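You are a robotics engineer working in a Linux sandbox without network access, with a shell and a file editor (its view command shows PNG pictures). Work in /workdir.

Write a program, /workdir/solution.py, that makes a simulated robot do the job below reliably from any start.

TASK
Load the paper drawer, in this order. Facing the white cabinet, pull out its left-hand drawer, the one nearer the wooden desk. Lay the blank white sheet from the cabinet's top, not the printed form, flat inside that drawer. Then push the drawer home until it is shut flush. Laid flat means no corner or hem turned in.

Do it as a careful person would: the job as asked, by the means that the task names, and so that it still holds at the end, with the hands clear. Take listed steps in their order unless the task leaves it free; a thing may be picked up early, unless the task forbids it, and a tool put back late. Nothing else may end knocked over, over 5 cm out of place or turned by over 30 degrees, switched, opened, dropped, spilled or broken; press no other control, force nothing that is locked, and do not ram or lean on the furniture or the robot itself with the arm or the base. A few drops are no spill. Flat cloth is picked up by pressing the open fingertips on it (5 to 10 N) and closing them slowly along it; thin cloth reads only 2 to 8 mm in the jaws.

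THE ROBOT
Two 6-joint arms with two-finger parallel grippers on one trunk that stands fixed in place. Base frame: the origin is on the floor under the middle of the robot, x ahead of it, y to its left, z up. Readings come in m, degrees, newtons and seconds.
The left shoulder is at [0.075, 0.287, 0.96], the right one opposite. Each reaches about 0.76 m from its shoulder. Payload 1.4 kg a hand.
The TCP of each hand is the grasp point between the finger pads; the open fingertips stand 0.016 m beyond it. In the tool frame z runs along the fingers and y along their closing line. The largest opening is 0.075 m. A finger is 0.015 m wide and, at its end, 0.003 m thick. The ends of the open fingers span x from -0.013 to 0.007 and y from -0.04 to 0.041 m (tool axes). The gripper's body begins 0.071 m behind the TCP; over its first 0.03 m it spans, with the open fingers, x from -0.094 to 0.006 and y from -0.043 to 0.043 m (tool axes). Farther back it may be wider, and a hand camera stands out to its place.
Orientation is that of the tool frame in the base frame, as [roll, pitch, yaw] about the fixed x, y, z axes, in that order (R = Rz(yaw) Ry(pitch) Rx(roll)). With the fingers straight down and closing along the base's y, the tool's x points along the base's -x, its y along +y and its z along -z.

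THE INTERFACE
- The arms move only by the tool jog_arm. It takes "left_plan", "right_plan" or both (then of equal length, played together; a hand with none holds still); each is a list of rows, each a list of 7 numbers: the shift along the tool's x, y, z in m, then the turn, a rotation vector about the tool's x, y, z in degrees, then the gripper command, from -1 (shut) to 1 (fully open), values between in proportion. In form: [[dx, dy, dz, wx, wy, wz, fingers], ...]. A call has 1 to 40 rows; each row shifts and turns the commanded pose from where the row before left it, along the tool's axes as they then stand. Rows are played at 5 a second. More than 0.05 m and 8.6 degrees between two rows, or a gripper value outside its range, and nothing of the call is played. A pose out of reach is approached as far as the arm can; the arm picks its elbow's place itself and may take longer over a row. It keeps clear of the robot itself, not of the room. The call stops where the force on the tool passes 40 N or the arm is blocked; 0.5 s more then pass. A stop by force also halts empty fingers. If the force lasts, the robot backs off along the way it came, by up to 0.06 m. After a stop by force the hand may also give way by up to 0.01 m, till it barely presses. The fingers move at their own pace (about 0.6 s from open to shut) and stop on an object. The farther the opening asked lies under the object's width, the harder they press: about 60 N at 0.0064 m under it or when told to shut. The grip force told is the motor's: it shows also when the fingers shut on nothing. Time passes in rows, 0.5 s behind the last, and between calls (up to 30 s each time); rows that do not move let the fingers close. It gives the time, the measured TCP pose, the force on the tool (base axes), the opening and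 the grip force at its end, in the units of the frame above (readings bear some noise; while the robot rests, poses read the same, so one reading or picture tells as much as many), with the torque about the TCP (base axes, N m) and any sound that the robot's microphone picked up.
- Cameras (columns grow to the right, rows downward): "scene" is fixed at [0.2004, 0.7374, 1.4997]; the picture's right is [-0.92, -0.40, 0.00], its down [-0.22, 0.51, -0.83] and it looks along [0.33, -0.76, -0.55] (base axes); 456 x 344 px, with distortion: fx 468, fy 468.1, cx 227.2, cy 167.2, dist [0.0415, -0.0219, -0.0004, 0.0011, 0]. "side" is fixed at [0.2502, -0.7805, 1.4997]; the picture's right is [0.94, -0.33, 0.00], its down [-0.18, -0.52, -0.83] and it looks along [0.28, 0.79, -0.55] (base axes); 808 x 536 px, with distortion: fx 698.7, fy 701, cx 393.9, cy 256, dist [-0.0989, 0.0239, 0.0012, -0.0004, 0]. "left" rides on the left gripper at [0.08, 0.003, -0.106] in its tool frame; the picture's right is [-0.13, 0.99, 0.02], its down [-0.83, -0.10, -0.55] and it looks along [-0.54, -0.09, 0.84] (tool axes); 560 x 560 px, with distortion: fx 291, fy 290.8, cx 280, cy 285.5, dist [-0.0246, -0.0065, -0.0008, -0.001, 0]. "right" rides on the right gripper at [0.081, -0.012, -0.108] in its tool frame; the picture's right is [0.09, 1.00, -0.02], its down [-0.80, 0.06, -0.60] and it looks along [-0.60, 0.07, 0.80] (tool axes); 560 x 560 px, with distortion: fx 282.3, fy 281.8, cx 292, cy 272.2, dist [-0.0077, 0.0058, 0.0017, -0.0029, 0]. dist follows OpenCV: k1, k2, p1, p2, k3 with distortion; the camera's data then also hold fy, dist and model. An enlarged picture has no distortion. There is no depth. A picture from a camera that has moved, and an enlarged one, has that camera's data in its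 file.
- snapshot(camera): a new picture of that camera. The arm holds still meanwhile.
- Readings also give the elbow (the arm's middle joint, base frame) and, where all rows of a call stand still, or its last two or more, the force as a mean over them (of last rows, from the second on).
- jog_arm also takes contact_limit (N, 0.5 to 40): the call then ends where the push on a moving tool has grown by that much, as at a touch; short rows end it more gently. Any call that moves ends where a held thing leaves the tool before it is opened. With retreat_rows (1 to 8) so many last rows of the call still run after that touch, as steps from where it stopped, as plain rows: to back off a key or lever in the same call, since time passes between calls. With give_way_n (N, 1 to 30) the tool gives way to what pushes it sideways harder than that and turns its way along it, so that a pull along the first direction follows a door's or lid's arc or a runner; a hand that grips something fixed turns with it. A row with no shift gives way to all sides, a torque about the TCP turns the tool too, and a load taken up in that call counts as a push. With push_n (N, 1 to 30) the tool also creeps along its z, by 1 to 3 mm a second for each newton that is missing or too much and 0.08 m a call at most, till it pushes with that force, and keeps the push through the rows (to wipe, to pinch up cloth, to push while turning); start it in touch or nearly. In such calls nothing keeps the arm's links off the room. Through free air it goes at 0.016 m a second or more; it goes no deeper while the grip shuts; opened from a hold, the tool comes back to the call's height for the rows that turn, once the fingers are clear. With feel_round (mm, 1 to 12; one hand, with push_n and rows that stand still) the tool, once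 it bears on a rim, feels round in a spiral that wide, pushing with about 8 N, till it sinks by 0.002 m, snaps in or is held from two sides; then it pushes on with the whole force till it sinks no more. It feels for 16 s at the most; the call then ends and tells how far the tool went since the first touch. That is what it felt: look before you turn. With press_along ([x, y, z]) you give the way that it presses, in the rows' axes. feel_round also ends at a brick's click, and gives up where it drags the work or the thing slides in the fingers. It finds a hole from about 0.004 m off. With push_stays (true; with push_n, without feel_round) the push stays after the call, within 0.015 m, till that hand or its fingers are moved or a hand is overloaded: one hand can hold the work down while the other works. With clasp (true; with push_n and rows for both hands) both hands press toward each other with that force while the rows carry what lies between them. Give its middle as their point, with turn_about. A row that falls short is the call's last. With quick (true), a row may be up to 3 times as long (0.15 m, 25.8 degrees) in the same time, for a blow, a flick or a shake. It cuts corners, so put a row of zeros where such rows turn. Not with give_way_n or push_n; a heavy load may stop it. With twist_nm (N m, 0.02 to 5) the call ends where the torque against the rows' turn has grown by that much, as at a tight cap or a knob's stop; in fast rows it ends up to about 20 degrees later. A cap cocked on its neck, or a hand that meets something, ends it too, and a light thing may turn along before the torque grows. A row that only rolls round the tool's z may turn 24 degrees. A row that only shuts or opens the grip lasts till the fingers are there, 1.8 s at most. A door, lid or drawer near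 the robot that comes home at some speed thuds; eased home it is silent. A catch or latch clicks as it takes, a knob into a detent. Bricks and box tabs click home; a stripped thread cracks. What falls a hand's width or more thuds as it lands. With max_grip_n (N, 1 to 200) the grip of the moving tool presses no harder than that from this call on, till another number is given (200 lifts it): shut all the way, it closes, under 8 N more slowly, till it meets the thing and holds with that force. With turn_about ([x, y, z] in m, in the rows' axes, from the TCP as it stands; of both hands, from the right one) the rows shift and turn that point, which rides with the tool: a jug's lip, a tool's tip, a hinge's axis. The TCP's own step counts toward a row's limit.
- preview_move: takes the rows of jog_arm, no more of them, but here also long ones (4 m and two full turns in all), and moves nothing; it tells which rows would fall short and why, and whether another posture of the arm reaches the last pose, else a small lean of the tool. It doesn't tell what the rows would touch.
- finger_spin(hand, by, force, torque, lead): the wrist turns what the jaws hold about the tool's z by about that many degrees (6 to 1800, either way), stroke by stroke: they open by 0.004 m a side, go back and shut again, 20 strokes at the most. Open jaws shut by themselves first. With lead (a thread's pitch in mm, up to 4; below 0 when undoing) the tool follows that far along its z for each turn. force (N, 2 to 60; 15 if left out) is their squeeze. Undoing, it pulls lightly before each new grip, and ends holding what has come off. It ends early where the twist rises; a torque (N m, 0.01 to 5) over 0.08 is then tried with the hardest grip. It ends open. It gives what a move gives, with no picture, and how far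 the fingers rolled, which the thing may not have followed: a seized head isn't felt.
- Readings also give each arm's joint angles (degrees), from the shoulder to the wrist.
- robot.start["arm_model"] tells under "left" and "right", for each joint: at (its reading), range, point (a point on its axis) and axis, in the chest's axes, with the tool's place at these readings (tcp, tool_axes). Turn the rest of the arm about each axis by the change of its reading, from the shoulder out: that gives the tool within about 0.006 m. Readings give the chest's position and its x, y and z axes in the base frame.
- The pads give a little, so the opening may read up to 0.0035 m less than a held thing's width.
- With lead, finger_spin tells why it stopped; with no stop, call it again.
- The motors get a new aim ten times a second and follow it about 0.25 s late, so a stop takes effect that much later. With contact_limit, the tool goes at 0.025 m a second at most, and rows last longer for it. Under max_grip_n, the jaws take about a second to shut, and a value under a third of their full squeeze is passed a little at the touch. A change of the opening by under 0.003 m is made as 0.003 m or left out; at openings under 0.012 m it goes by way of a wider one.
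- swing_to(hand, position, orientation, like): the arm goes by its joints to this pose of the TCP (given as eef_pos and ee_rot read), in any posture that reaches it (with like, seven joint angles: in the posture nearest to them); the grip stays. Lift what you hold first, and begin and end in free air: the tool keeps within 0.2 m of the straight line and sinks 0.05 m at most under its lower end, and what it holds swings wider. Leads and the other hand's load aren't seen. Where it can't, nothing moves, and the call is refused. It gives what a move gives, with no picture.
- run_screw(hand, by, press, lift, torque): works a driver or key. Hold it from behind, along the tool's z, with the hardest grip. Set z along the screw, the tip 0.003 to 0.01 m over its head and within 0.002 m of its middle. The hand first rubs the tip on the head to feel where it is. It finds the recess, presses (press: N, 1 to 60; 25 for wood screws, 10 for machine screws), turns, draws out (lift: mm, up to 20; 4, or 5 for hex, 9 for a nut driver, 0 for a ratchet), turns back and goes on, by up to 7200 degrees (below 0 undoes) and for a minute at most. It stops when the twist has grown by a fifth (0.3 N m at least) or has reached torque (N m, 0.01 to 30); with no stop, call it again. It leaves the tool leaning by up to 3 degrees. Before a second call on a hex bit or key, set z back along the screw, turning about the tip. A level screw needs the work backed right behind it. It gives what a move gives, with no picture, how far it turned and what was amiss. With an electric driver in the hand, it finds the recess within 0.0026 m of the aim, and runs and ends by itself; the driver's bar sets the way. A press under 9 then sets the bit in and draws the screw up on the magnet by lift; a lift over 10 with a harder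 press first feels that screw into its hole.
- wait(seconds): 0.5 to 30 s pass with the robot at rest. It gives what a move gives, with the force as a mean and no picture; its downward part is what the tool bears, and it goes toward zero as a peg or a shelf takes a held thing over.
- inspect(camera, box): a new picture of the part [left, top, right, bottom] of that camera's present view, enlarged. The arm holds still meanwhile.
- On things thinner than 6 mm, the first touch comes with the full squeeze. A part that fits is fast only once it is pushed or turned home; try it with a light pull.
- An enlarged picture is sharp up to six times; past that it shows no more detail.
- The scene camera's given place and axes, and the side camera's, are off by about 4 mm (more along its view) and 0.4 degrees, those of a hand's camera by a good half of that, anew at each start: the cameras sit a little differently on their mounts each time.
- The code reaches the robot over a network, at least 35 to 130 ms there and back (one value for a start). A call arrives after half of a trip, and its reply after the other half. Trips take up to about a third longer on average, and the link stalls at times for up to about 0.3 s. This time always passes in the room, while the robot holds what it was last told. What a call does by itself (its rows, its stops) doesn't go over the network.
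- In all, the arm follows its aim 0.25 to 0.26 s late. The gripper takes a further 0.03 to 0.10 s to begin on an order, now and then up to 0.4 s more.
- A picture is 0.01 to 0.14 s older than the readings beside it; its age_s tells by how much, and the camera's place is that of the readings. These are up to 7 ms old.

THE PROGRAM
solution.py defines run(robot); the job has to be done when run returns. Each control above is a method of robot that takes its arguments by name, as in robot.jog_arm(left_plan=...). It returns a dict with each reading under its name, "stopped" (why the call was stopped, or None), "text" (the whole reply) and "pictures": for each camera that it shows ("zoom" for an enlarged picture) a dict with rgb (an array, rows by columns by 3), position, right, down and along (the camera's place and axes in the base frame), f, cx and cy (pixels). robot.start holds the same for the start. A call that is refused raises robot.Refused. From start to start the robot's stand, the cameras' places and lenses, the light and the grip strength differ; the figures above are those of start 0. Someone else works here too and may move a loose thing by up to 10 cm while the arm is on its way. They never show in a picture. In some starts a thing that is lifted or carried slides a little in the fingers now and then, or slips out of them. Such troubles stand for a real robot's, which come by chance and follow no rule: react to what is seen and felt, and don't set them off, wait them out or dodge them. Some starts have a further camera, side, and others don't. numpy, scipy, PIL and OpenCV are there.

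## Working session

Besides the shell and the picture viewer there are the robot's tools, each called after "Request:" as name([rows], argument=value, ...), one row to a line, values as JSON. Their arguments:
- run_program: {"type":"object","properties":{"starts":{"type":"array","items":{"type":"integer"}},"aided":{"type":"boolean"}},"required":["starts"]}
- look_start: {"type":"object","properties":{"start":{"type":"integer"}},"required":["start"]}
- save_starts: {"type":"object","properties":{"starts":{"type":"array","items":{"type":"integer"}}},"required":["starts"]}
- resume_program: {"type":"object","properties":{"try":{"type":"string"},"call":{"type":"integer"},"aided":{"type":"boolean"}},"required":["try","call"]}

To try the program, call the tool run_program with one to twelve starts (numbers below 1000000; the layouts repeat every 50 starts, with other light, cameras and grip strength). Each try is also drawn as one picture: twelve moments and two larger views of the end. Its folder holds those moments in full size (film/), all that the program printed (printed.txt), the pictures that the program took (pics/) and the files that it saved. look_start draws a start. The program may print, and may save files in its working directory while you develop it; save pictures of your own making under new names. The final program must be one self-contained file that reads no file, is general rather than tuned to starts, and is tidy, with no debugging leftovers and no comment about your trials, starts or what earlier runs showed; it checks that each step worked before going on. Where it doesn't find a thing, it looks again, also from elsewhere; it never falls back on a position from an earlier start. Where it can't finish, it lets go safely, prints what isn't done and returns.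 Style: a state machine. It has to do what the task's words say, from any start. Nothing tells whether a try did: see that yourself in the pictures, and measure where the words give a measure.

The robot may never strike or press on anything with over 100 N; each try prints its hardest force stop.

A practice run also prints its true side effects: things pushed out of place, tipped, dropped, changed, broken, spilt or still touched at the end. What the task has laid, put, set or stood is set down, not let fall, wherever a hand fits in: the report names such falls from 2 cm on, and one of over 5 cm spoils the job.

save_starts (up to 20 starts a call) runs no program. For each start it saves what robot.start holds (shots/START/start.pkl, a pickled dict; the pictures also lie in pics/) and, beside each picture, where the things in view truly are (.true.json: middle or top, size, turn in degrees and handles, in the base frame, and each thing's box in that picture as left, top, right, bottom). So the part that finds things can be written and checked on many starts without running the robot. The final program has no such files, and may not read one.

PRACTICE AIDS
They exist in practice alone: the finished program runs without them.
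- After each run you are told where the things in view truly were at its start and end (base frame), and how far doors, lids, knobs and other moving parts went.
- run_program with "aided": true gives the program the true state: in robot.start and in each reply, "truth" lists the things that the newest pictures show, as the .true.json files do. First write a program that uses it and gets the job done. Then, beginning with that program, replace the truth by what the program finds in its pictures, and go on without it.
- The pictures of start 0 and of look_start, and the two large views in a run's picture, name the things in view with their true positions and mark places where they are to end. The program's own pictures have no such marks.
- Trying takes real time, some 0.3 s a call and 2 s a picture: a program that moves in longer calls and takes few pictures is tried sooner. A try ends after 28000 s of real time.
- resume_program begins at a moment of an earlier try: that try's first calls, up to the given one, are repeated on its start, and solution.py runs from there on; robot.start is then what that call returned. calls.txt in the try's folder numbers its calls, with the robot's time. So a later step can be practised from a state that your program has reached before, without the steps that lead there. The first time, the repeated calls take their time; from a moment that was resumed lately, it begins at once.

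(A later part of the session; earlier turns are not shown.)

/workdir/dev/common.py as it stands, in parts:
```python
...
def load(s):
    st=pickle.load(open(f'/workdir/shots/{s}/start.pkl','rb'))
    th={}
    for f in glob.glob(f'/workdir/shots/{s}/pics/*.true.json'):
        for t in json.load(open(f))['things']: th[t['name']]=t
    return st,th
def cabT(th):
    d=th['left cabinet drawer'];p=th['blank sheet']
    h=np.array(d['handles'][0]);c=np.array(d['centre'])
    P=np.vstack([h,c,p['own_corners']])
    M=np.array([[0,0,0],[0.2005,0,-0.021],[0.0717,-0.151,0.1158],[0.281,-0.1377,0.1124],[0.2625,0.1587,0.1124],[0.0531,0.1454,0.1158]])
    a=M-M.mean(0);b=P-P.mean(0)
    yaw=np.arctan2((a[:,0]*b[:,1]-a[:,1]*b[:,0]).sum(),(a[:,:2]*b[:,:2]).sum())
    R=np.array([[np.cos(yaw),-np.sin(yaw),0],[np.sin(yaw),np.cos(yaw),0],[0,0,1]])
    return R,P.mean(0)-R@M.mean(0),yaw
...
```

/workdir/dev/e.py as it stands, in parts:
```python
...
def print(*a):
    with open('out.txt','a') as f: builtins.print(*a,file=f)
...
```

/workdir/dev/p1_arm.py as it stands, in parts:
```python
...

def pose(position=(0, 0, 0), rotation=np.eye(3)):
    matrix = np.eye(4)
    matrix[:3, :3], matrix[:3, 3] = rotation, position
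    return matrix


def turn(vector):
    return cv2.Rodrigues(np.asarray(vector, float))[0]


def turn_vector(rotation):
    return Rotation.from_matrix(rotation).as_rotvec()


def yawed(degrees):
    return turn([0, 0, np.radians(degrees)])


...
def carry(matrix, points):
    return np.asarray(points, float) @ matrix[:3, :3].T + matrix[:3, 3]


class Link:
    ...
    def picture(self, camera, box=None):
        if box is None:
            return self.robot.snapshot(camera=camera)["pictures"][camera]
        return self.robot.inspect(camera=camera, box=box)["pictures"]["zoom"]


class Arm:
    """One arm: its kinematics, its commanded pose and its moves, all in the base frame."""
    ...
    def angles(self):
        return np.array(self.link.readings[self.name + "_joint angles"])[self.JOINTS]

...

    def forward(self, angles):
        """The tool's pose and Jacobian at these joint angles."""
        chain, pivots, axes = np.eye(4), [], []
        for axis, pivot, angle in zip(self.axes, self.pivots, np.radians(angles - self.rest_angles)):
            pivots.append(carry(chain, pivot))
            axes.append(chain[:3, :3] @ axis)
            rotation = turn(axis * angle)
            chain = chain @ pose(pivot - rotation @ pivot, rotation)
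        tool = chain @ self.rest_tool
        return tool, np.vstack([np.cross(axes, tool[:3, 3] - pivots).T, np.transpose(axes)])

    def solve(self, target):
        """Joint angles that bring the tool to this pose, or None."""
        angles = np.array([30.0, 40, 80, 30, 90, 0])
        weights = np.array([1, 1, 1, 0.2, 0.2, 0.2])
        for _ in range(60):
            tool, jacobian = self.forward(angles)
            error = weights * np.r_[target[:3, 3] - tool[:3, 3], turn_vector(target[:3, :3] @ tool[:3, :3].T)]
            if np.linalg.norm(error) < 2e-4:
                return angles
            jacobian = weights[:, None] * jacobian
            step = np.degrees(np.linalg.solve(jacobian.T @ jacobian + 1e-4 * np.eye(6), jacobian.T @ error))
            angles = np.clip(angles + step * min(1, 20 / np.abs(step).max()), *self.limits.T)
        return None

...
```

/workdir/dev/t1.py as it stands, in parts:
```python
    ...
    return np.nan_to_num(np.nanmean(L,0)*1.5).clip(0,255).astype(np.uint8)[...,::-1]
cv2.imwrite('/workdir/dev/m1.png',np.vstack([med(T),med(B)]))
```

```bash
cd /workdir; python3 - <<'E'
s=open('dev/p1_arm.py').read()
s=s.replace('''    def forward(self, angles):
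        """The tool's pose and Jacobian at these joint angles."""''','''    def forward(self, angles):
        """The tool's pose and the joints' pivots and axes at these joint angles."""''')
s=s.replace('''        tool = chain @ self.rest_tool
        return tool, np.vstack([np.cross(axes, tool[:3, 3] - pivots).T, np.transpose(axes)])
''','''        return chain @ self.rest_tool, np.array(pivots), np.array(axes)

    def balls(self):
        """Rows of (x, y, z, radius) that cover the arm as it stands."""
        pivots = self.forward(self.angles)[1]
        limbs = [np.linspace([*a, 0.05], [*b, 0.05], 8) for a, b in zip(pivots[:-1], pivots[1:])]
        half = self.width / 2
        hand = [np.linspace([-0.044, 0, -0.17, 0.04], [-0.044, 0, -0.09, 0.05], 4)]
        for side in (-1, 1):
            hand.append(np.linspace([-0.003, side * (half + 0.002), 0.012, 0.008],
                                    [-0.02, side * (half + 0.01), -0.06, 0.028], 12))
        hand = np.vstack(hand)
        hand[:, :3] = carry(self.read_pose, hand[:, :3])
        return np.vstack(limbs + [hand])
''')
s=s.replace("            tool, jacobian = self.forward(angles)","            tool, pivots, axes = self.forward(angles)")
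s=s.replace("jacobian = weights[:, None] * jacobian","jacobian = weights[:, None] * np.hstack([np.cross(axes, tool[:3, 3] - pivots), axes]).T")
open('dev/p1_arm.py','w').write(s)
E
cat > dev/p2_cabinet.py <<'E'

# ---------------------------------------------------------------------------
# The cabinet's shape.  Its frame has the origin in the middle of the shut left
# drawer's bar, x into the cabinet, y to the left and z up.
# ---------------------------------------------------------------------------

EDGE, BACK, LEFT, RIGHT = 0.031, 0.582, 0.226, -0.676       # the top's outline
TOP, UNDERSIDE = 0.111, 0.087
FACE, MIDDLE, FOOT = 0.033, -0.225, -0.683                  # the fronts of drawers and doors
PANEL_BACK, PANEL_SIDE, PANEL_TOP = 0.051, 0.223, 0.084     # a drawer's front panel
TRAY_FRONT, TRAY_BACK, TRAY_SIDE = 0.062, 0.458, 0.181      # the room inside a drawer
TRAY_FLOOR, TRAY_RIM, TRAY_WALL = -0.059, 0.045, 0.012
BAR_HALF, BAR_RADIUS, SEAM = 0.064, 0.005, 0.0015
DOOR_BAR_Y, DOOR_BAR_Z = 0.042, -0.199


def fixed_edges(shut):
    """The cabinet's edges without the left drawer, each as (from, to, half width)."""
    outline = [(EDGE, LEFT), (EDGE, RIGHT), (BACK, RIGHT), (BACK, LEFT)]
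    edges = [((*a, TOP), (*b, TOP), 0) for a, b in zip(outline, outline[1:] + outline[:1])]
    seam, far = PANEL_TOP + SEAM, 2 * MIDDLE - PANEL_SIDE
    end = PANEL_SIDE if shut else MIDDLE
    edges += [((FACE, end, z), (FACE, far, z), SEAM) for z in (seam, -seam)]
    edges += [((FACE, MIDDLE, seam if shut else -seam), (FACE, MIDDLE, FOOT), SEAM),
              ((FACE, PANEL_SIDE, -seam), (FACE, PANEL_SIDE, FOOT), 0),
              ((FACE, far, seam), (FACE, far, FOOT), 0),
              ((FACE, PANEL_SIDE, FOOT), (FACE, far, FOOT), 0)]
    if not shut:
        edges.append(((EDGE, LEFT, UNDERSIDE), (EDGE, MIDDLE, UNDERSIDE), 0))
    edges += handle_edges([0, 2 * MIDDLE, 0], [0, 1, 0])
    for side in (-1, 1):
        edges += handle_edges([0, MIDDLE + side * DOOR_BAR_Y, DOOR_BAR_Z], [0, 0, 1])
    return edges


def handle_edges(middle, way):
    middle, way, bend = np.array(middle, float), np.array(way), 0.01
    edges = [(middle - (BAR_HALF - bend) * way, middle + (BAR_HALF - bend) * way, BAR_RADIUS)]
    for end in (middle - BAR_HALF * way, middle + BAR_HALF * way):
        edges.append((end + [bend, 0, 0], end + [FACE, 0, 0], BAR_RADIUS))
    return edges


def drawer_edges(out):
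    """The left drawer's edges when it stands out by this much."""
    face, back = FACE - out, PANEL_BACK - out
    edges = handle_edges([-out, 0, 0], [0, 1, 0])
    edges.append(((face, PANEL_SIDE, PANEL_TOP), (face, PANEL_SIDE, -PANEL_TOP), 0))
    if back < EDGE:
        edges += [((x, PANEL_SIDE, PANEL_TOP), (x, -PANEL_SIDE, PANEL_TOP), 0) for x in (face, back)]
    if TRAY_FRONT - out < EDGE:
        for y in (TRAY_SIDE + TRAY_WALL / 2, -TRAY_SIDE - TRAY_WALL / 2):
            edges.append(((TRAY_FRONT - out, y, TRAY_RIM), (EDGE, y, TRAY_RIM), TRAY_WALL / 2))
    return edges


def cabinet_blocks(out):
    """Boxes, as (lowest corner, highest corner), that the cabinet's solid parts fill."""
    wall = TRAY_SIDE + TRAY_WALL
    return np.array([
        [(EDGE, RIGHT, UNDERSIDE), (BACK, LEFT, TOP)],
        [(FACE, 2 * MIDDLE - PANEL_SIDE, FOOT), (BACK, MIDDLE, TOP)],
        [(FACE, 2 * MIDDLE, FOOT), (BACK, PANEL_SIDE, -PANEL_TOP)],
        [(PANEL_BACK, wall + TRAY_WALL, FOOT), (BACK, PANEL_SIDE, TOP)],
        [(FACE - out, -PANEL_SIDE, -PANEL_TOP), (PANEL_BACK - out, PANEL_SIDE, PANEL_TOP)],
        [(PANEL_BACK - out, TRAY_SIDE, TRAY_FLOOR - TRAY_WALL), (TRAY_BACK - out, wall, TRAY_RIM)],
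        [(PANEL_BACK - out, -wall, TRAY_FLOOR - TRAY_WALL), (TRAY_BACK - out, -TRAY_SIDE, TRAY_RIM)],
        [(PANEL_BACK - out, -wall, TRAY_FLOOR - TRAY_WALL), (TRAY_BACK - out, wall, TRAY_FLOOR)]])


def hidden(points, eye, out):
    """Which of the points the cabinet hides from the eye."""
    rays = eye - points + 1e-9
    behind = np.zeros(points.shape[:-1], bool)
    for low, high in cabinet_blocks(out):
        a, b = (low + 0.002 - points) / rays, (high - 0.002 - points) / rays
        behind |= np.minimum(a, b).max(-1).clip(0) < np.maximum(a, b).min(-1)
    return behind


def sample_edges(edges, eye, out, spacing):
    """Points, directions and half widths on the edges that the eye sees, about `spacing` radians apart."""
    samples = []
    for start, end, half in edges:
        start, way = np.array(start, float), np.subtract(end, start)
        length = np.linalg.norm(way)
        way, along = way / length, min(0.012, length / 3)
        while along < length - min(0.01, length / 4):
            point = start + along * way
            samples.append([*point, *way, half])
            along += spacing * np.linalg.norm(point - eye) * (0.5 if half == BAR_RADIUS else 1)
    samples = np.array(samples)
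    samples = samples[~hidden(samples[:, :3], eye, out)]
    return samples[:, :3], samples[:, 3:6], samples[:, 6]


# ---------------------------------------------------------------------------
# Pictures, and fitting the cabinet's edges to them
# ---------------------------------------------------------------------------

DIRECTIONS = 12


def blurred(image, sigma):
    return cv2.GaussianBlur(image, (0, 0), sigma)


def look_up(image, pixels):
    """The image's values at a two-dimensional array of pixels; zero outside it."""
    pixels = pixels.astype(np.float32)
    return cv2.remap(image, pixels[..., 0], pixels[..., 1], cv2.INTER_LINEAR)


class View:
    """A picture, its camera's pose as told (base frame) and as fitted (cabinet frame)."""

    def __init__(self, picture, balls):
        self.focal = np.array([picture["f"], picture.get("fy", picture["f"])])
        self.centre = np.array([picture["cx"], picture["cy"]])
        self.distortion = picture.get("dist", np.zeros(5))
        axes = np.column_stack([picture["right"], picture["down"], picture["along"]])
        self.told = pose(picture["position"], turn(turn_vector(axes)))
        self.camera, self.support = None, 0.0
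        self.colour = np.log(picture["rgb"].astype(np.float32) + 10)
        self.size = np.array(self.colour.shape[1::-1])
        self.clear = self.robot_mask(balls)
        grey = blurred(self.colour.mean(2), 1.0)
        self.slope = np.dstack([cv2.Sobel(grey, -1, 1, 0), cv2.Sobel(grey, -1, 0, 1)]) / 8
        self.grain = max(0.008, 2.5 * float(np.median(np.linalg.norm(self.slope, axis=2))))

    def robot_mask(self, balls):
        clear = np.ones(self.colour.shape[:2], np.float32)
        for centre, radius in zip(carry(np.linalg.inv(self.told), balls[:, :3]), balls[:, 3]):
            if centre[2] > 1.2 * radius and np.abs(centre[:2]).max() < 1.4 * centre[2]:
                pixel = self.project(centre, np.eye(4)).astype(int)
                cv2.circle(clear, tuple(pixel.tolist()), int(self.focal[0] * radius / centre[2]) + 2, 0, -1)
        return clear

    def project(self, points, camera=None):
        camera = self.camera if camera is None else camera
        local = (points - camera[:3, 3]) @ camera[:3, :3]
        depth = np.maximum(local[..., 2], 1e-6)
        x, y = (local[..., 0] / depth).clip(-1.6, 1.6), (local[..., 1] / depth).clip(-1.6, 1.6)
        k1, k2, p1, p2, k3 = self.distortion
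        r2 = x * x + y * y
        inside = np.minimum(r2, np.sum((0.6 * self.size / self.focal) ** 2))
        radial = 1 + inside * (k1 + inside * (k2 + inside * k3))
        return np.stack([x * radial + 2 * p1 * x * y + p2 * (r2 + 2 * x * x),
                         y * radial + 2 * p2 * x * y + p1 * (r2 + 2 * y * y)], -1) * self.focal + self.centre

    def project_edges(self, points, ways, camera):
        """The edge points' pixels, and the edges' unit normals in the picture."""
        pixels = self.project(points, camera)
        tangents = self.project(points + 1e-3 * ways, camera) - pixels
        return pixels, tangents[..., ::-1] * [-1, 1] / (np.linalg.norm(tangents, axis=-1, keepdims=True) + 1e-12)

    def edge_maps(self, spread):
        """For each direction, how much more edge there is near each pixel than round about."""
        maps = []
        for angle in np.arange(DIRECTIONS) * np.pi / DIRECTIONS:
            across = np.abs(self.slope @ np.float32([np.cos(angle), np.sin(angle)]))
            along = np.abs(self.slope @ np.float32([-np.sin(angle), np.cos(angle)]))
            strength = np.maximum(across - 2 * along, 0) ** 2
            strength = self.clear * strength / (strength + self.grain ** 2)
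            maps.append(np.pad(self.clear * (blurred(strength, spread) - blurred(strength, 3 * spread)), 1))
        return np.array(maps)

    def edge_score(self, maps, points, ways, camera):
        pixels, normals = self.project_edges(points, ways, camera)
        bins = np.rint(np.arctan2(normals[..., 1], normals[..., 0]) * DIRECTIONS / np.pi).astype(int) % DIRECTIONS
        pixels = np.clip(np.rint(pixels) + 1, 0, self.size + 1).astype(int)
        return maps[bins, pixels[..., 1], pixels[..., 0]].sum(-1)

    def match(self, samples, camera, reach):
        """For each edge point: normal, pixels to the picture's nearest edge, that edge's strength, and if in sight."""
        points, ways, halves = samples
        pixels, normals = self.project_edges(points, ways, camera)
        sideways = np.cross(ways, points - camera[:3, 3])
        sideways *= (halves / np.linalg.norm(sideways, axis=1))[:, None]
        widths = np.abs(np.sum((self.project(points + sideways, camera) - pixels) * normals, 1))
        widths = np.where(halves > 0, np.maximum(widths, 1.4), 0)
        offsets = np.arange(-2 * reach, 2 * reach + 0.1, 0.25)
        strength = 1.0
        for side in (-1, 1):
            line = pixels[:, None] + (offsets + side * widths[:, None])[..., None] * normals[:, None]
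            slope = sum(look_up(self.slope, line + k * (normals[:, ::-1] * [-1, 1])[:, None]) for k in (-3, 0, 3))
            strength = strength * np.abs(np.sum(slope * normals[:, None], -1)) / 3
        best = np.argmax(np.log1p(strength / self.grain ** 2) * np.exp(-0.5 * (offsets / reach) ** 2), 1)
        strength = strength[np.arange(len(best)), best]
        seen = look_up(self.clear, pixels[None])[0] > 0.99
        return normals, offsets[best], seen * strength / (strength + self.grain ** 2), seen

    def refine(self, samples, start, pivot, doubt, change):
        """Move the camera till the edges fit.  Returns its merit, the share of edges found and its pose."""
        points = samples[0]
        for reach in (8, 6, 4, 4, 3, 2, 2, 2):
            camera = moved(start, pivot, change)
            normals, offsets, strength, seen = self.match(samples, camera, reach)
            here = self.project(points, camera)
            jacobian = np.column_stack([
                np.sum((self.project(points, moved(start, pivot, change + nudge)) - here) * normals, 1) / 1e-4
                for nudge in 1e-4 * np.eye(6)])
            step = np.zeros(6)
            for _ in range(4):
                weights = 0.15 * strength / (1 + (2 * (offsets - jacobian @ step) / reach) ** 2)
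                step = np.linalg.solve(jacobian.T @ (weights[:, None] * jacobian) + np.diag(doubt ** -2),
                                       jacobian.T @ (weights * offsets) - change / doubt ** 2)
            change = change + step
        found = np.sum(strength * np.exp(-0.5 * ((offsets - jacobian @ step) / 1.2) ** 2))
        return found - np.sum((change / doubt) ** 2), found / max(seen.sum(), 40), moved(start, pivot, change)

    def fit(self, start, edges, out, pivot, metres, degrees):
        """Find the camera's true pose, which lies about so many metres and degrees (round the pivot) from `start`."""
        samples = sample_edges(edges, start[:3, 3], out, 7 / self.focal[0])
        doubt = np.repeat([metres, np.radians(degrees)], 3)
        ticks = np.linspace(-2.4, 2.4, 13) * doubt[3]
        turns = np.stack(np.meshgrid(ticks, ticks, ticks), -1).reshape(-1, 3)
        rotations = Rotation.from_rotvec(turns).as_matrix()
        points, ways = samples[0][::2], samples[1][::2]
        scores = self.edge_score(self.edge_maps(4), (points - pivot) @ rotations + pivot, ways @ rotations, start)
        fits = [self.refine(samples, start, pivot, doubt, np.r_[0, 0, 0, vector])
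                for vector in peaks(turns, scores, 0.7 * doubt[3], 5)]
        _, self.support, self.camera = max(fits, key=lambda fit: fit[0])


def moved(camera, pivot, change):
    rotation = turn(change[3:])
    return pose(pivot - rotation @ pivot + change[:3], rotation) @ camera


def peaks(candidates, scores, apart, count):
    """The best-scoring candidates that lie well apart."""
    scores, best = np.array(scores, float), []
    for _ in range(count):
        best.append(candidates[np.argmax(scores)])
        scores[np.all(np.abs(candidates - best[-1]) < apart, axis=1)] = -np.inf
    return best


def guess_cabinet(views):
    """The likeliest poses of the cabinet before the robot, by a coarse search over all the views."""
    maps = [view.edge_maps(0.014 * view.focal[0]) for view in views]
    places = np.mgrid[0.38:0.78:0.016, -0.3:0.3:0.016, BAR_HEIGHT:BAR_HEIGHT:1j].reshape(3, -1).T
    candidates, scores = [], []
    for yaw in np.arange(-60, 60.1, 2.5):
        rotation, score = yawed(yaw), 0
        for view, edge_map in zip(views, maps):
            eye = (view.told[:3, 3] - places.mean(0)) @ rotation
            points, ways, _ = sample_edges(fixed_edges(True) + drawer_edges(0), eye, 0, 0.04)
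            score += view.focal[0] * view.edge_score(edge_map, points @ rotation.T + places[:, None],
                                                     ways @ rotation.T, view.told)
        candidates.append(np.column_stack([places, np.full(len(places), yaw)]))
        scores.append(score)
    best = peaks(np.vstack(candidates), np.concatenate(scores), [0.03, 0.03, 1, 6], 5)
    return [pose(guess[:3], yawed(guess[3])) for guess in best]

BAR_HEIGHT = 0.744
E
cat > dev/vis.py <<'E'
import pickle,glob,time,sys
from common import load,cabT
for f in('p1_arm.py','p2_cabinet.py'): exec(open('/workdir/dev/'+f).read())
np.set_printoptions(precision=3,suppress=True,linewidth=200)
class FakeLink:
    def __init__(s,r): s.readings=r
def arms(r): return {n:Arm(FakeLink(r),n) for n in('left','right')}
def mkview(pic,r):
    v=View(pic,np.vstack([a.balls() for a in arms(r).values()]));v.rgb=pic['rgb'];return v
def draw(v,edges,out,cam=None,w=480,txt=''):
    cam=v.camera if cam is None else cam
    im=(v.rgb*min(3,200/np.percentile(v.rgb,97))).clip(0,255).astype(np.uint8)[...,::-1].copy();im[v.clear<1,0]=90
    k=w/im.shape[1];im=cv2.resize(im,None,fx=k,fy=k)
    S=sample_edges(edges,cam[:3,3],out,7/v.focal[0]);n,o,s,seen=v.match(S,cam,2)
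    for p,oo,ss,se in zip(v.project(S[0],cam),o,s,seen):
        if se: cv2.circle(im,tuple((((p+.5)*k-.5)*16).astype(int).tolist()),16,(0,255,0) if abs(oo)<1.3 and ss>.4 else (0,0,255),-1,cv2.LINE_AA,4)
    cv2.putText(im,txt,(3,14),0,0.5,(0,255,255),1)
    return im
def tile(ims,cols,out='/workdir/dev/m1.png'):
    H=max(i.shape[0] for i in ims);W=max(i.shape[1] for i in ims)
    ims=[np.pad(i,((0,H-i.shape[0]),(0,W-i.shape[1]),(0,0))) for i in ims]
    while len(ims)%cols: ims.append(np.zeros_like(ims[0]))
    cv2.imwrite(out,np.vstack([np.hstack(ims[i:i+cols]) for i in range(0,len(ims),cols)]))
def fitted(C,c,pic,r,T):
    Ci=np.linalg.inv(C);v=mkview(pic,r);out=max(0,T['left cabinet drawer']['now'])
    E=fixed_edges(out<0.01)+drawer_edges(out);st=Ci@v.told
    if c in('left','right'):
        tool=Ci@arms(r)[c].read_pose;v.fit(st,E,out,tool[:3,3],0.01,3)
    else:
        tool=st;v.fit(st,E,out,st[:3,3],0.006,0.5)
    true=v.camera@np.linalg.inv(st)@tool
    v.E,v.out,v.st,v.tool=E,out,st,tool
    v.shift=true[:3,3]-tool[:3,3];v.twist=np.degrees(turn_vector(tool[:3,:3].T@true[:3,:3]))
    return v
E
cat > dev/t4.py <<'E'
from vis import *
ims=[]
for d in sys.argv[1:]:
    C,log=pickle.load(open(f'/workdir/runs/{d}/log.pkl','rb'))
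    for lab,c,pic,r,T in log:
        if lab in('start','hang','low','pinch','grip','hover'): continue
        t=time.time();v=fitted(C,c,pic,r,T)
        print(d,lab,c,'sup %.2f'%v.support,(v.shift*1000).round(1),v.twist.round(1),'%.1fs'%(time.time()-t))
        if c in('left','right') or lab=='laid': ims.append(draw(v,v.E,v.out,txt=lab+c)[:400])
tile(ims[:16],4)
E
cd dev; python3 t4.py 014_start7
```

```text
014_start7 survey right sup 0.92 [-0.8  4.1  2.5] [-2.6 -0.7  2.7] 0.4s
014_start7 survey left sup 0.90 [-4.1 -1.9 -3.1] [ 1.   2.9 -0.6] 0.3s
014_start7 survey scene sup 0.78 [-1.6  1.1 -1.1] [-0.2  0.4 -0.1] 0.3s
014_start7 survey side sup 0.82 [17.4  0.6 -0.3] [ 0.  -0.7 -0.5] 0.7s
014_start7 high left sup 0.87 [ 4.   7.9 -9.6] [2.6 1.7 0.9] 0.5s
014_start7 near left sup 0.84 [  1.4   5.  -10.7] [2.6 1.4 1.2] 0.6s
014_start7 drawer left sup 0.92 [-0.9  6.6 -7.5] [2.4 2.  0.5] 0.4s
014_start7 sheet left sup 0.88 [-3.2  1.5 -5.6] [ 0.9  2.9 -0.4] 0.4s
014_start7 sheetz left sup 0.93 [-2.1  2.  -7.6] [ 1.   2.9 -0.4] 0.5s
014_start7 sheet scene sup 0.79 [-0.2 -0.7 -4.9] [-0.2  0.4 -0. ] 0.4s
014_start7 sheet side sup 0.84 [-3.9  1.8 -1.7] [ 0.   0.1 -0.1] 1.0s
014_start7 over left sup 0.74 [-1.4  4.  -8.9] [ 1.   2.8 -0.4] 0.4s
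014_start7 overz left sup 0.75 [-1.5  4.1 -9.4] [ 1.1  2.8 -0.4] 0.5s
014_start7 over scene sup 0.63 [-0.5 -0.7 -3.7] [-0.2  0.3 -0. ] 0.4s
014_start7 over side sup 0.66 [-4.4  2.3 -1.7] [ 0.   0.2 -0.1] 0.9s
014_start7 front left sup 0.61 [6.3 5.6 5.4] [ 3.2 -4.   3.5] 0.5s
014_start7 laid left sup 0.92 [-1.6  3.  -7.8] [2.5 1.9 0.5] 0.4s
014_start7 laid scene sup 0.78 [ 2.6 -0.1 -6.6] [-0.2  0.5 -0. ] 0.5s
014_start7 laid side sup 0.81 [-4.3  3.4 -1.7] [-0.   0.1 -0.1] 1.1s
014_start7 shut left sup 0.89 [  4.9   8.1 -10.9] [2.7 1.6 1.1] 0.5s
```

View /workdir/dev/m1.png

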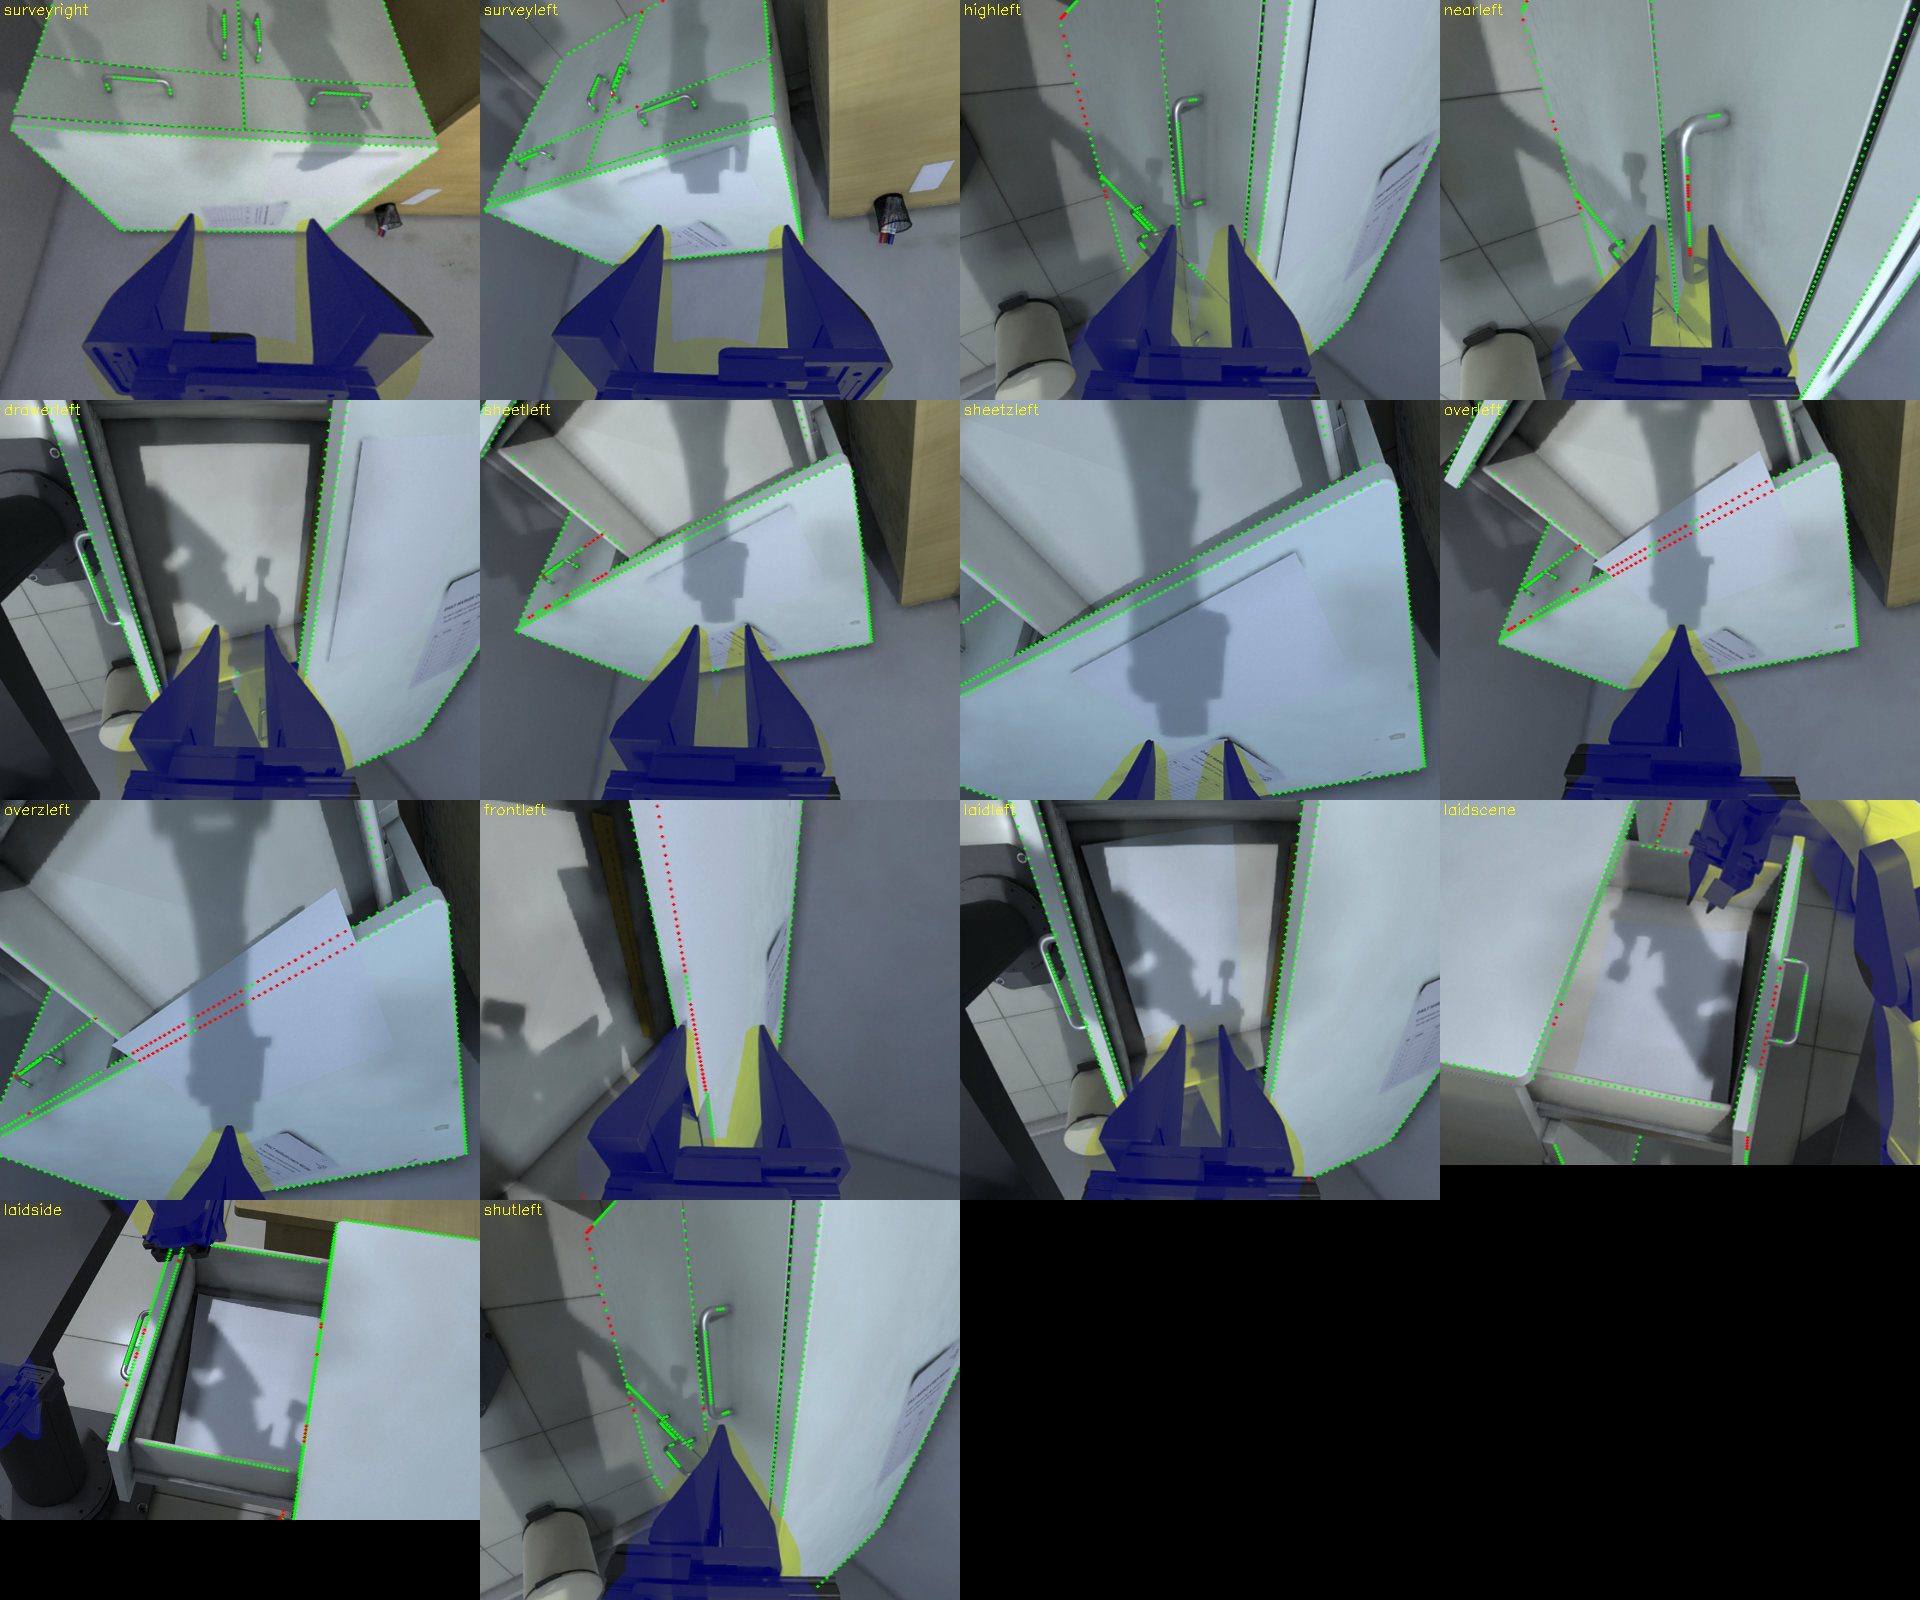

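```bash
cd /workdir; ls; ls dev runs; cat dev/p1_arm.py
```

```text
dev
pics
runs
shots
solution.py
start0
dev:
aided1.py
common.py
e.py
kin.py
lib.py
m1.png
m2.png
mont.py
p1_arm.py
p2_cabinet.py
show.sh
summ.py
t1.py
t2.py
t3.py
t4.py
vis.py

runs:
003_start0
004_start0
005_start0
006_start0
007_start0
009_start0
010_start0
011_start0
012_start17
013_start1
013_start17
013_start6
013_start9
014_start13
014_start2
014_start31
014_start32
014_start44
014_start6
014_start7
014_start9
import cv2
import numpy as np
from scipy.spatial.transform import Rotation

# ---------------------------------------------------------------------------
# Poses (4 x 4 matrices) and the arms
# ---------------------------------------------------------------------------

FULL_OPENING = 0.075
FINGERTIP = 0.016           # the fingertips stand this far beyond the TCP


class Setback(Exception):
    """A step did not go as it should."""


def pose(position=(0, 0, 0), rotation=np.eye(3)):
    matrix = np.eye(4)
    matrix[:3, :3], matrix[:3, 3] = rotation, position
    return matrix


def turn(vector):
    return cv2.Rodrigues(np.asarray(vector, float))[0]


def turn_vector(rotation):
    return Rotation.from_matrix(rotation).as_rotvec()


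def yawed(degrees):
    return turn([0, 0, np.radians(degrees)])


def shifted(matrix, by):
    return pose(matrix[:3, 3] + by, matrix[:3, :3])


def carry(matrix, points):
    return np.asarray(points, float) @ matrix[:3, :3].T + matrix[:3, 3]


class Link:
    """The robot, with its newest readings."""

    def __init__(self, robot):
        self.robot = robot
        self.readings = dict(robot.start)

    def act(self, control, **arguments):
        reply = getattr(self.robot, control)(**arguments)
        self.readings.update(reply)
        return reply

    def picture(self, camera, box=None):
        if box is None:
            return self.robot.snapshot(camera=camera)["pictures"][camera]
        return self.robot.inspect(camera=camera, box=box)["pictures"]["zoom"]


class Arm:
    """One arm: its kinematics, its commanded pose and its moves, all in the base frame."""

    JOINTS = [0, 1, 3, 4, 5, 6]
    LEAST_ELBOW_BEND = 28

    def __init__(self, link, name):
        self.link, self.name = link, name
        self.side = 1 if name == "left" else -1
        model = link.readings["arm_model"][name]
        chest = pose(link.readings["chest position"], np.transpose(link.readings["chest axes"]))
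        self.rest_angles = np.array(model["at"])[self.JOINTS]
        self.pivots = carry(chest, np.array(model["point"])[self.JOINTS])
        axes = np.array(model["axis"])[self.JOINTS] @ chest[:3, :3].T
        self.axes = axes / np.linalg.norm(axes, axis=1, keepdims=True)
        tool = chest @ pose(model["tcp"], np.transpose(model["tool_axes"]))
        self.rest_tool = pose(tool[:3, 3], turn(turn_vector(tool[:3, :3])))
        self.limits = np.array(model["range"])[self.JOINTS] + [2, -2]
        self.limits[2, 0] = self.LEAST_ELBOW_BEND
        self.aim, self.aim_is_known = self.read_pose, True
        self.opening = self.width

    @property
    def read_pose(self):
        angles = self.link.readings[self.name + "_ee_rot"]
        return pose(self.link.readings[self.name + "_eef_pos"],
                    Rotation.from_euler("xyz", angles, degrees=True).as_matrix())

    @property
    def angles(self):
        return np.array(self.link.readings[self.name + "_joint angles"])[self.JOINTS]

    @property
    def width(self):
        return self.link.readings[self.name + "_gripper_width"]

    def forward(self, angles):
        """The tool's pose and the joints' pivots and axes at these joint angles."""
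        chain, pivots, axes = np.eye(4), [], []
        for axis, pivot, angle in zip(self.axes, self.pivots, np.radians(angles - self.rest_angles)):
            pivots.append(carry(chain, pivot))
            axes.append(chain[:3, :3] @ axis)
            rotation = turn(axis * angle)
            chain = chain @ pose(pivot - rotation @ pivot, rotation)
        return chain @ self.rest_tool, np.array(pivots), np.array(axes)

    def balls(self):
        """Rows of (x, y, z, radius) that cover the arm as it stands."""
        pivots = self.forward(self.angles)[1]
        limbs = [np.linspace([*a, 0.05], [*b, 0.05], 8) for a, b in zip(pivots[:-1], pivots[1:])]
        half = self.width / 2
        hand = [np.linspace([-0.044, 0, -0.17, 0.04], [-0.044, 0, -0.09, 0.05], 4)]
        for side in (-1, 1):
            hand.append(np.linspace([-0.003, side * (half + 0.002), 0.012, 0.008],
                                    [-0.02, side * (half + 0.01), -0.06, 0.028], 12))
        hand = np.vstack(hand)
        hand[:, :3] = carry(self.read_pose, hand[:, :3])
        return np.vstack(limbs + [hand])

    def solve(self, target):
        """Joint angles that bring the tool to this pose, or None."""
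        angles = np.array([30.0, 40, 80, 30, 90, 0])
        weights = np.array([1, 1, 1, 0.2, 0.2, 0.2])
        for _ in range(60):
            tool, pivots, axes = self.forward(angles)
            error = weights * np.r_[target[:3, 3] - tool[:3, 3], turn_vector(target[:3, :3] @ tool[:3, :3].T)]
            if np.linalg.norm(error) < 2e-4:
                return angles
            jacobian = weights[:, None] * np.hstack([np.cross(axes, tool[:3, 3] - pivots), axes]).T
            step = np.degrees(np.linalg.solve(jacobian.T @ jacobian + 1e-4 * np.eye(6), jacobian.T @ error))
            angles = np.clip(angles + step * min(1, 20 / np.abs(step).max()), *self.limits.T)
        return None

    def rows(self, path, step, turn_step):
        """Rows for jog_arm that lead from the commanded pose through the poses of the path."""
        rows, last = [], self.aim
        grip = float(np.clip(2 * self.opening / FULL_OPENING - 1, -1, 1))
        for target in path:
            shift = target[:3, 3] - last[:3, 3]
            vector = turn_vector(last[:3, :3].T @ target[:3, :3])
            count = int(np.ceil(max(np.linalg.norm(shift) / step,
                                    np.degrees(np.linalg.norm(vector)) / turn_step, 1)))
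            for i in range(count):
                axes = last[:3, :3] @ turn(vector * i / count)
                rows.append([*(axes.T @ shift / count).tolist(), *np.degrees(vector / count).tolist(), grip])
            last = target
        return rows

    def can_follow(self, path):
        rows = self.rows(path, 0.04, 8.4)
        reply = self.link.robot.preview_move(**{self.name + "_plan": rows[:40]})
        return "fall short" not in reply["text"]

    def follow(self, path, step=0.03, turn_step=7.0, rest=0):
        """Move through the poses of the path, then stand still for `rest` rows."""
        rows = self.rows(list(path) + [path[-1]] * rest, step, turn_step)
        for first in range(0, len(rows), 40):
            reply = self.link.act("jog_arm", **{self.name + "_plan": rows[first:first + 40]})
            if reply["stopped"] or "out of reach" in reply["text"]:
                self.aim, self.aim_is_known = self.read_pose, False
                raise Setback(f"the {self.name} arm stopped ({reply['stopped'] or 'out of reach'})")
        self.aim = path[-1]

    def swing(self, angles):
        """Move through free air by the joints."""
        start = self.angles
        count = int(np.ceil(np.abs(angles - start).max() / 7)) + 1
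        self.follow([self.forward(start + (angles - start) * (i + 1) / count)[0] for i in range(count)],
                    step=0.045, turn_step=8.4, rest=1)
        if not self.aim_is_known:
            self.link.act("swing_to", hand=self.name, position=self.aim[:3, 3].tolist(),
                          orientation=Rotation.from_matrix(self.aim[:3, :3]).as_euler("xyz", degrees=True).tolist(),
                          like=self.link.readings[self.name + "_joint angles"])
            self.aim_is_known = True

    def set_opening(self, opening, rest=3):
        self.opening = opening
        self.follow([self.aim], rest=rest)
```

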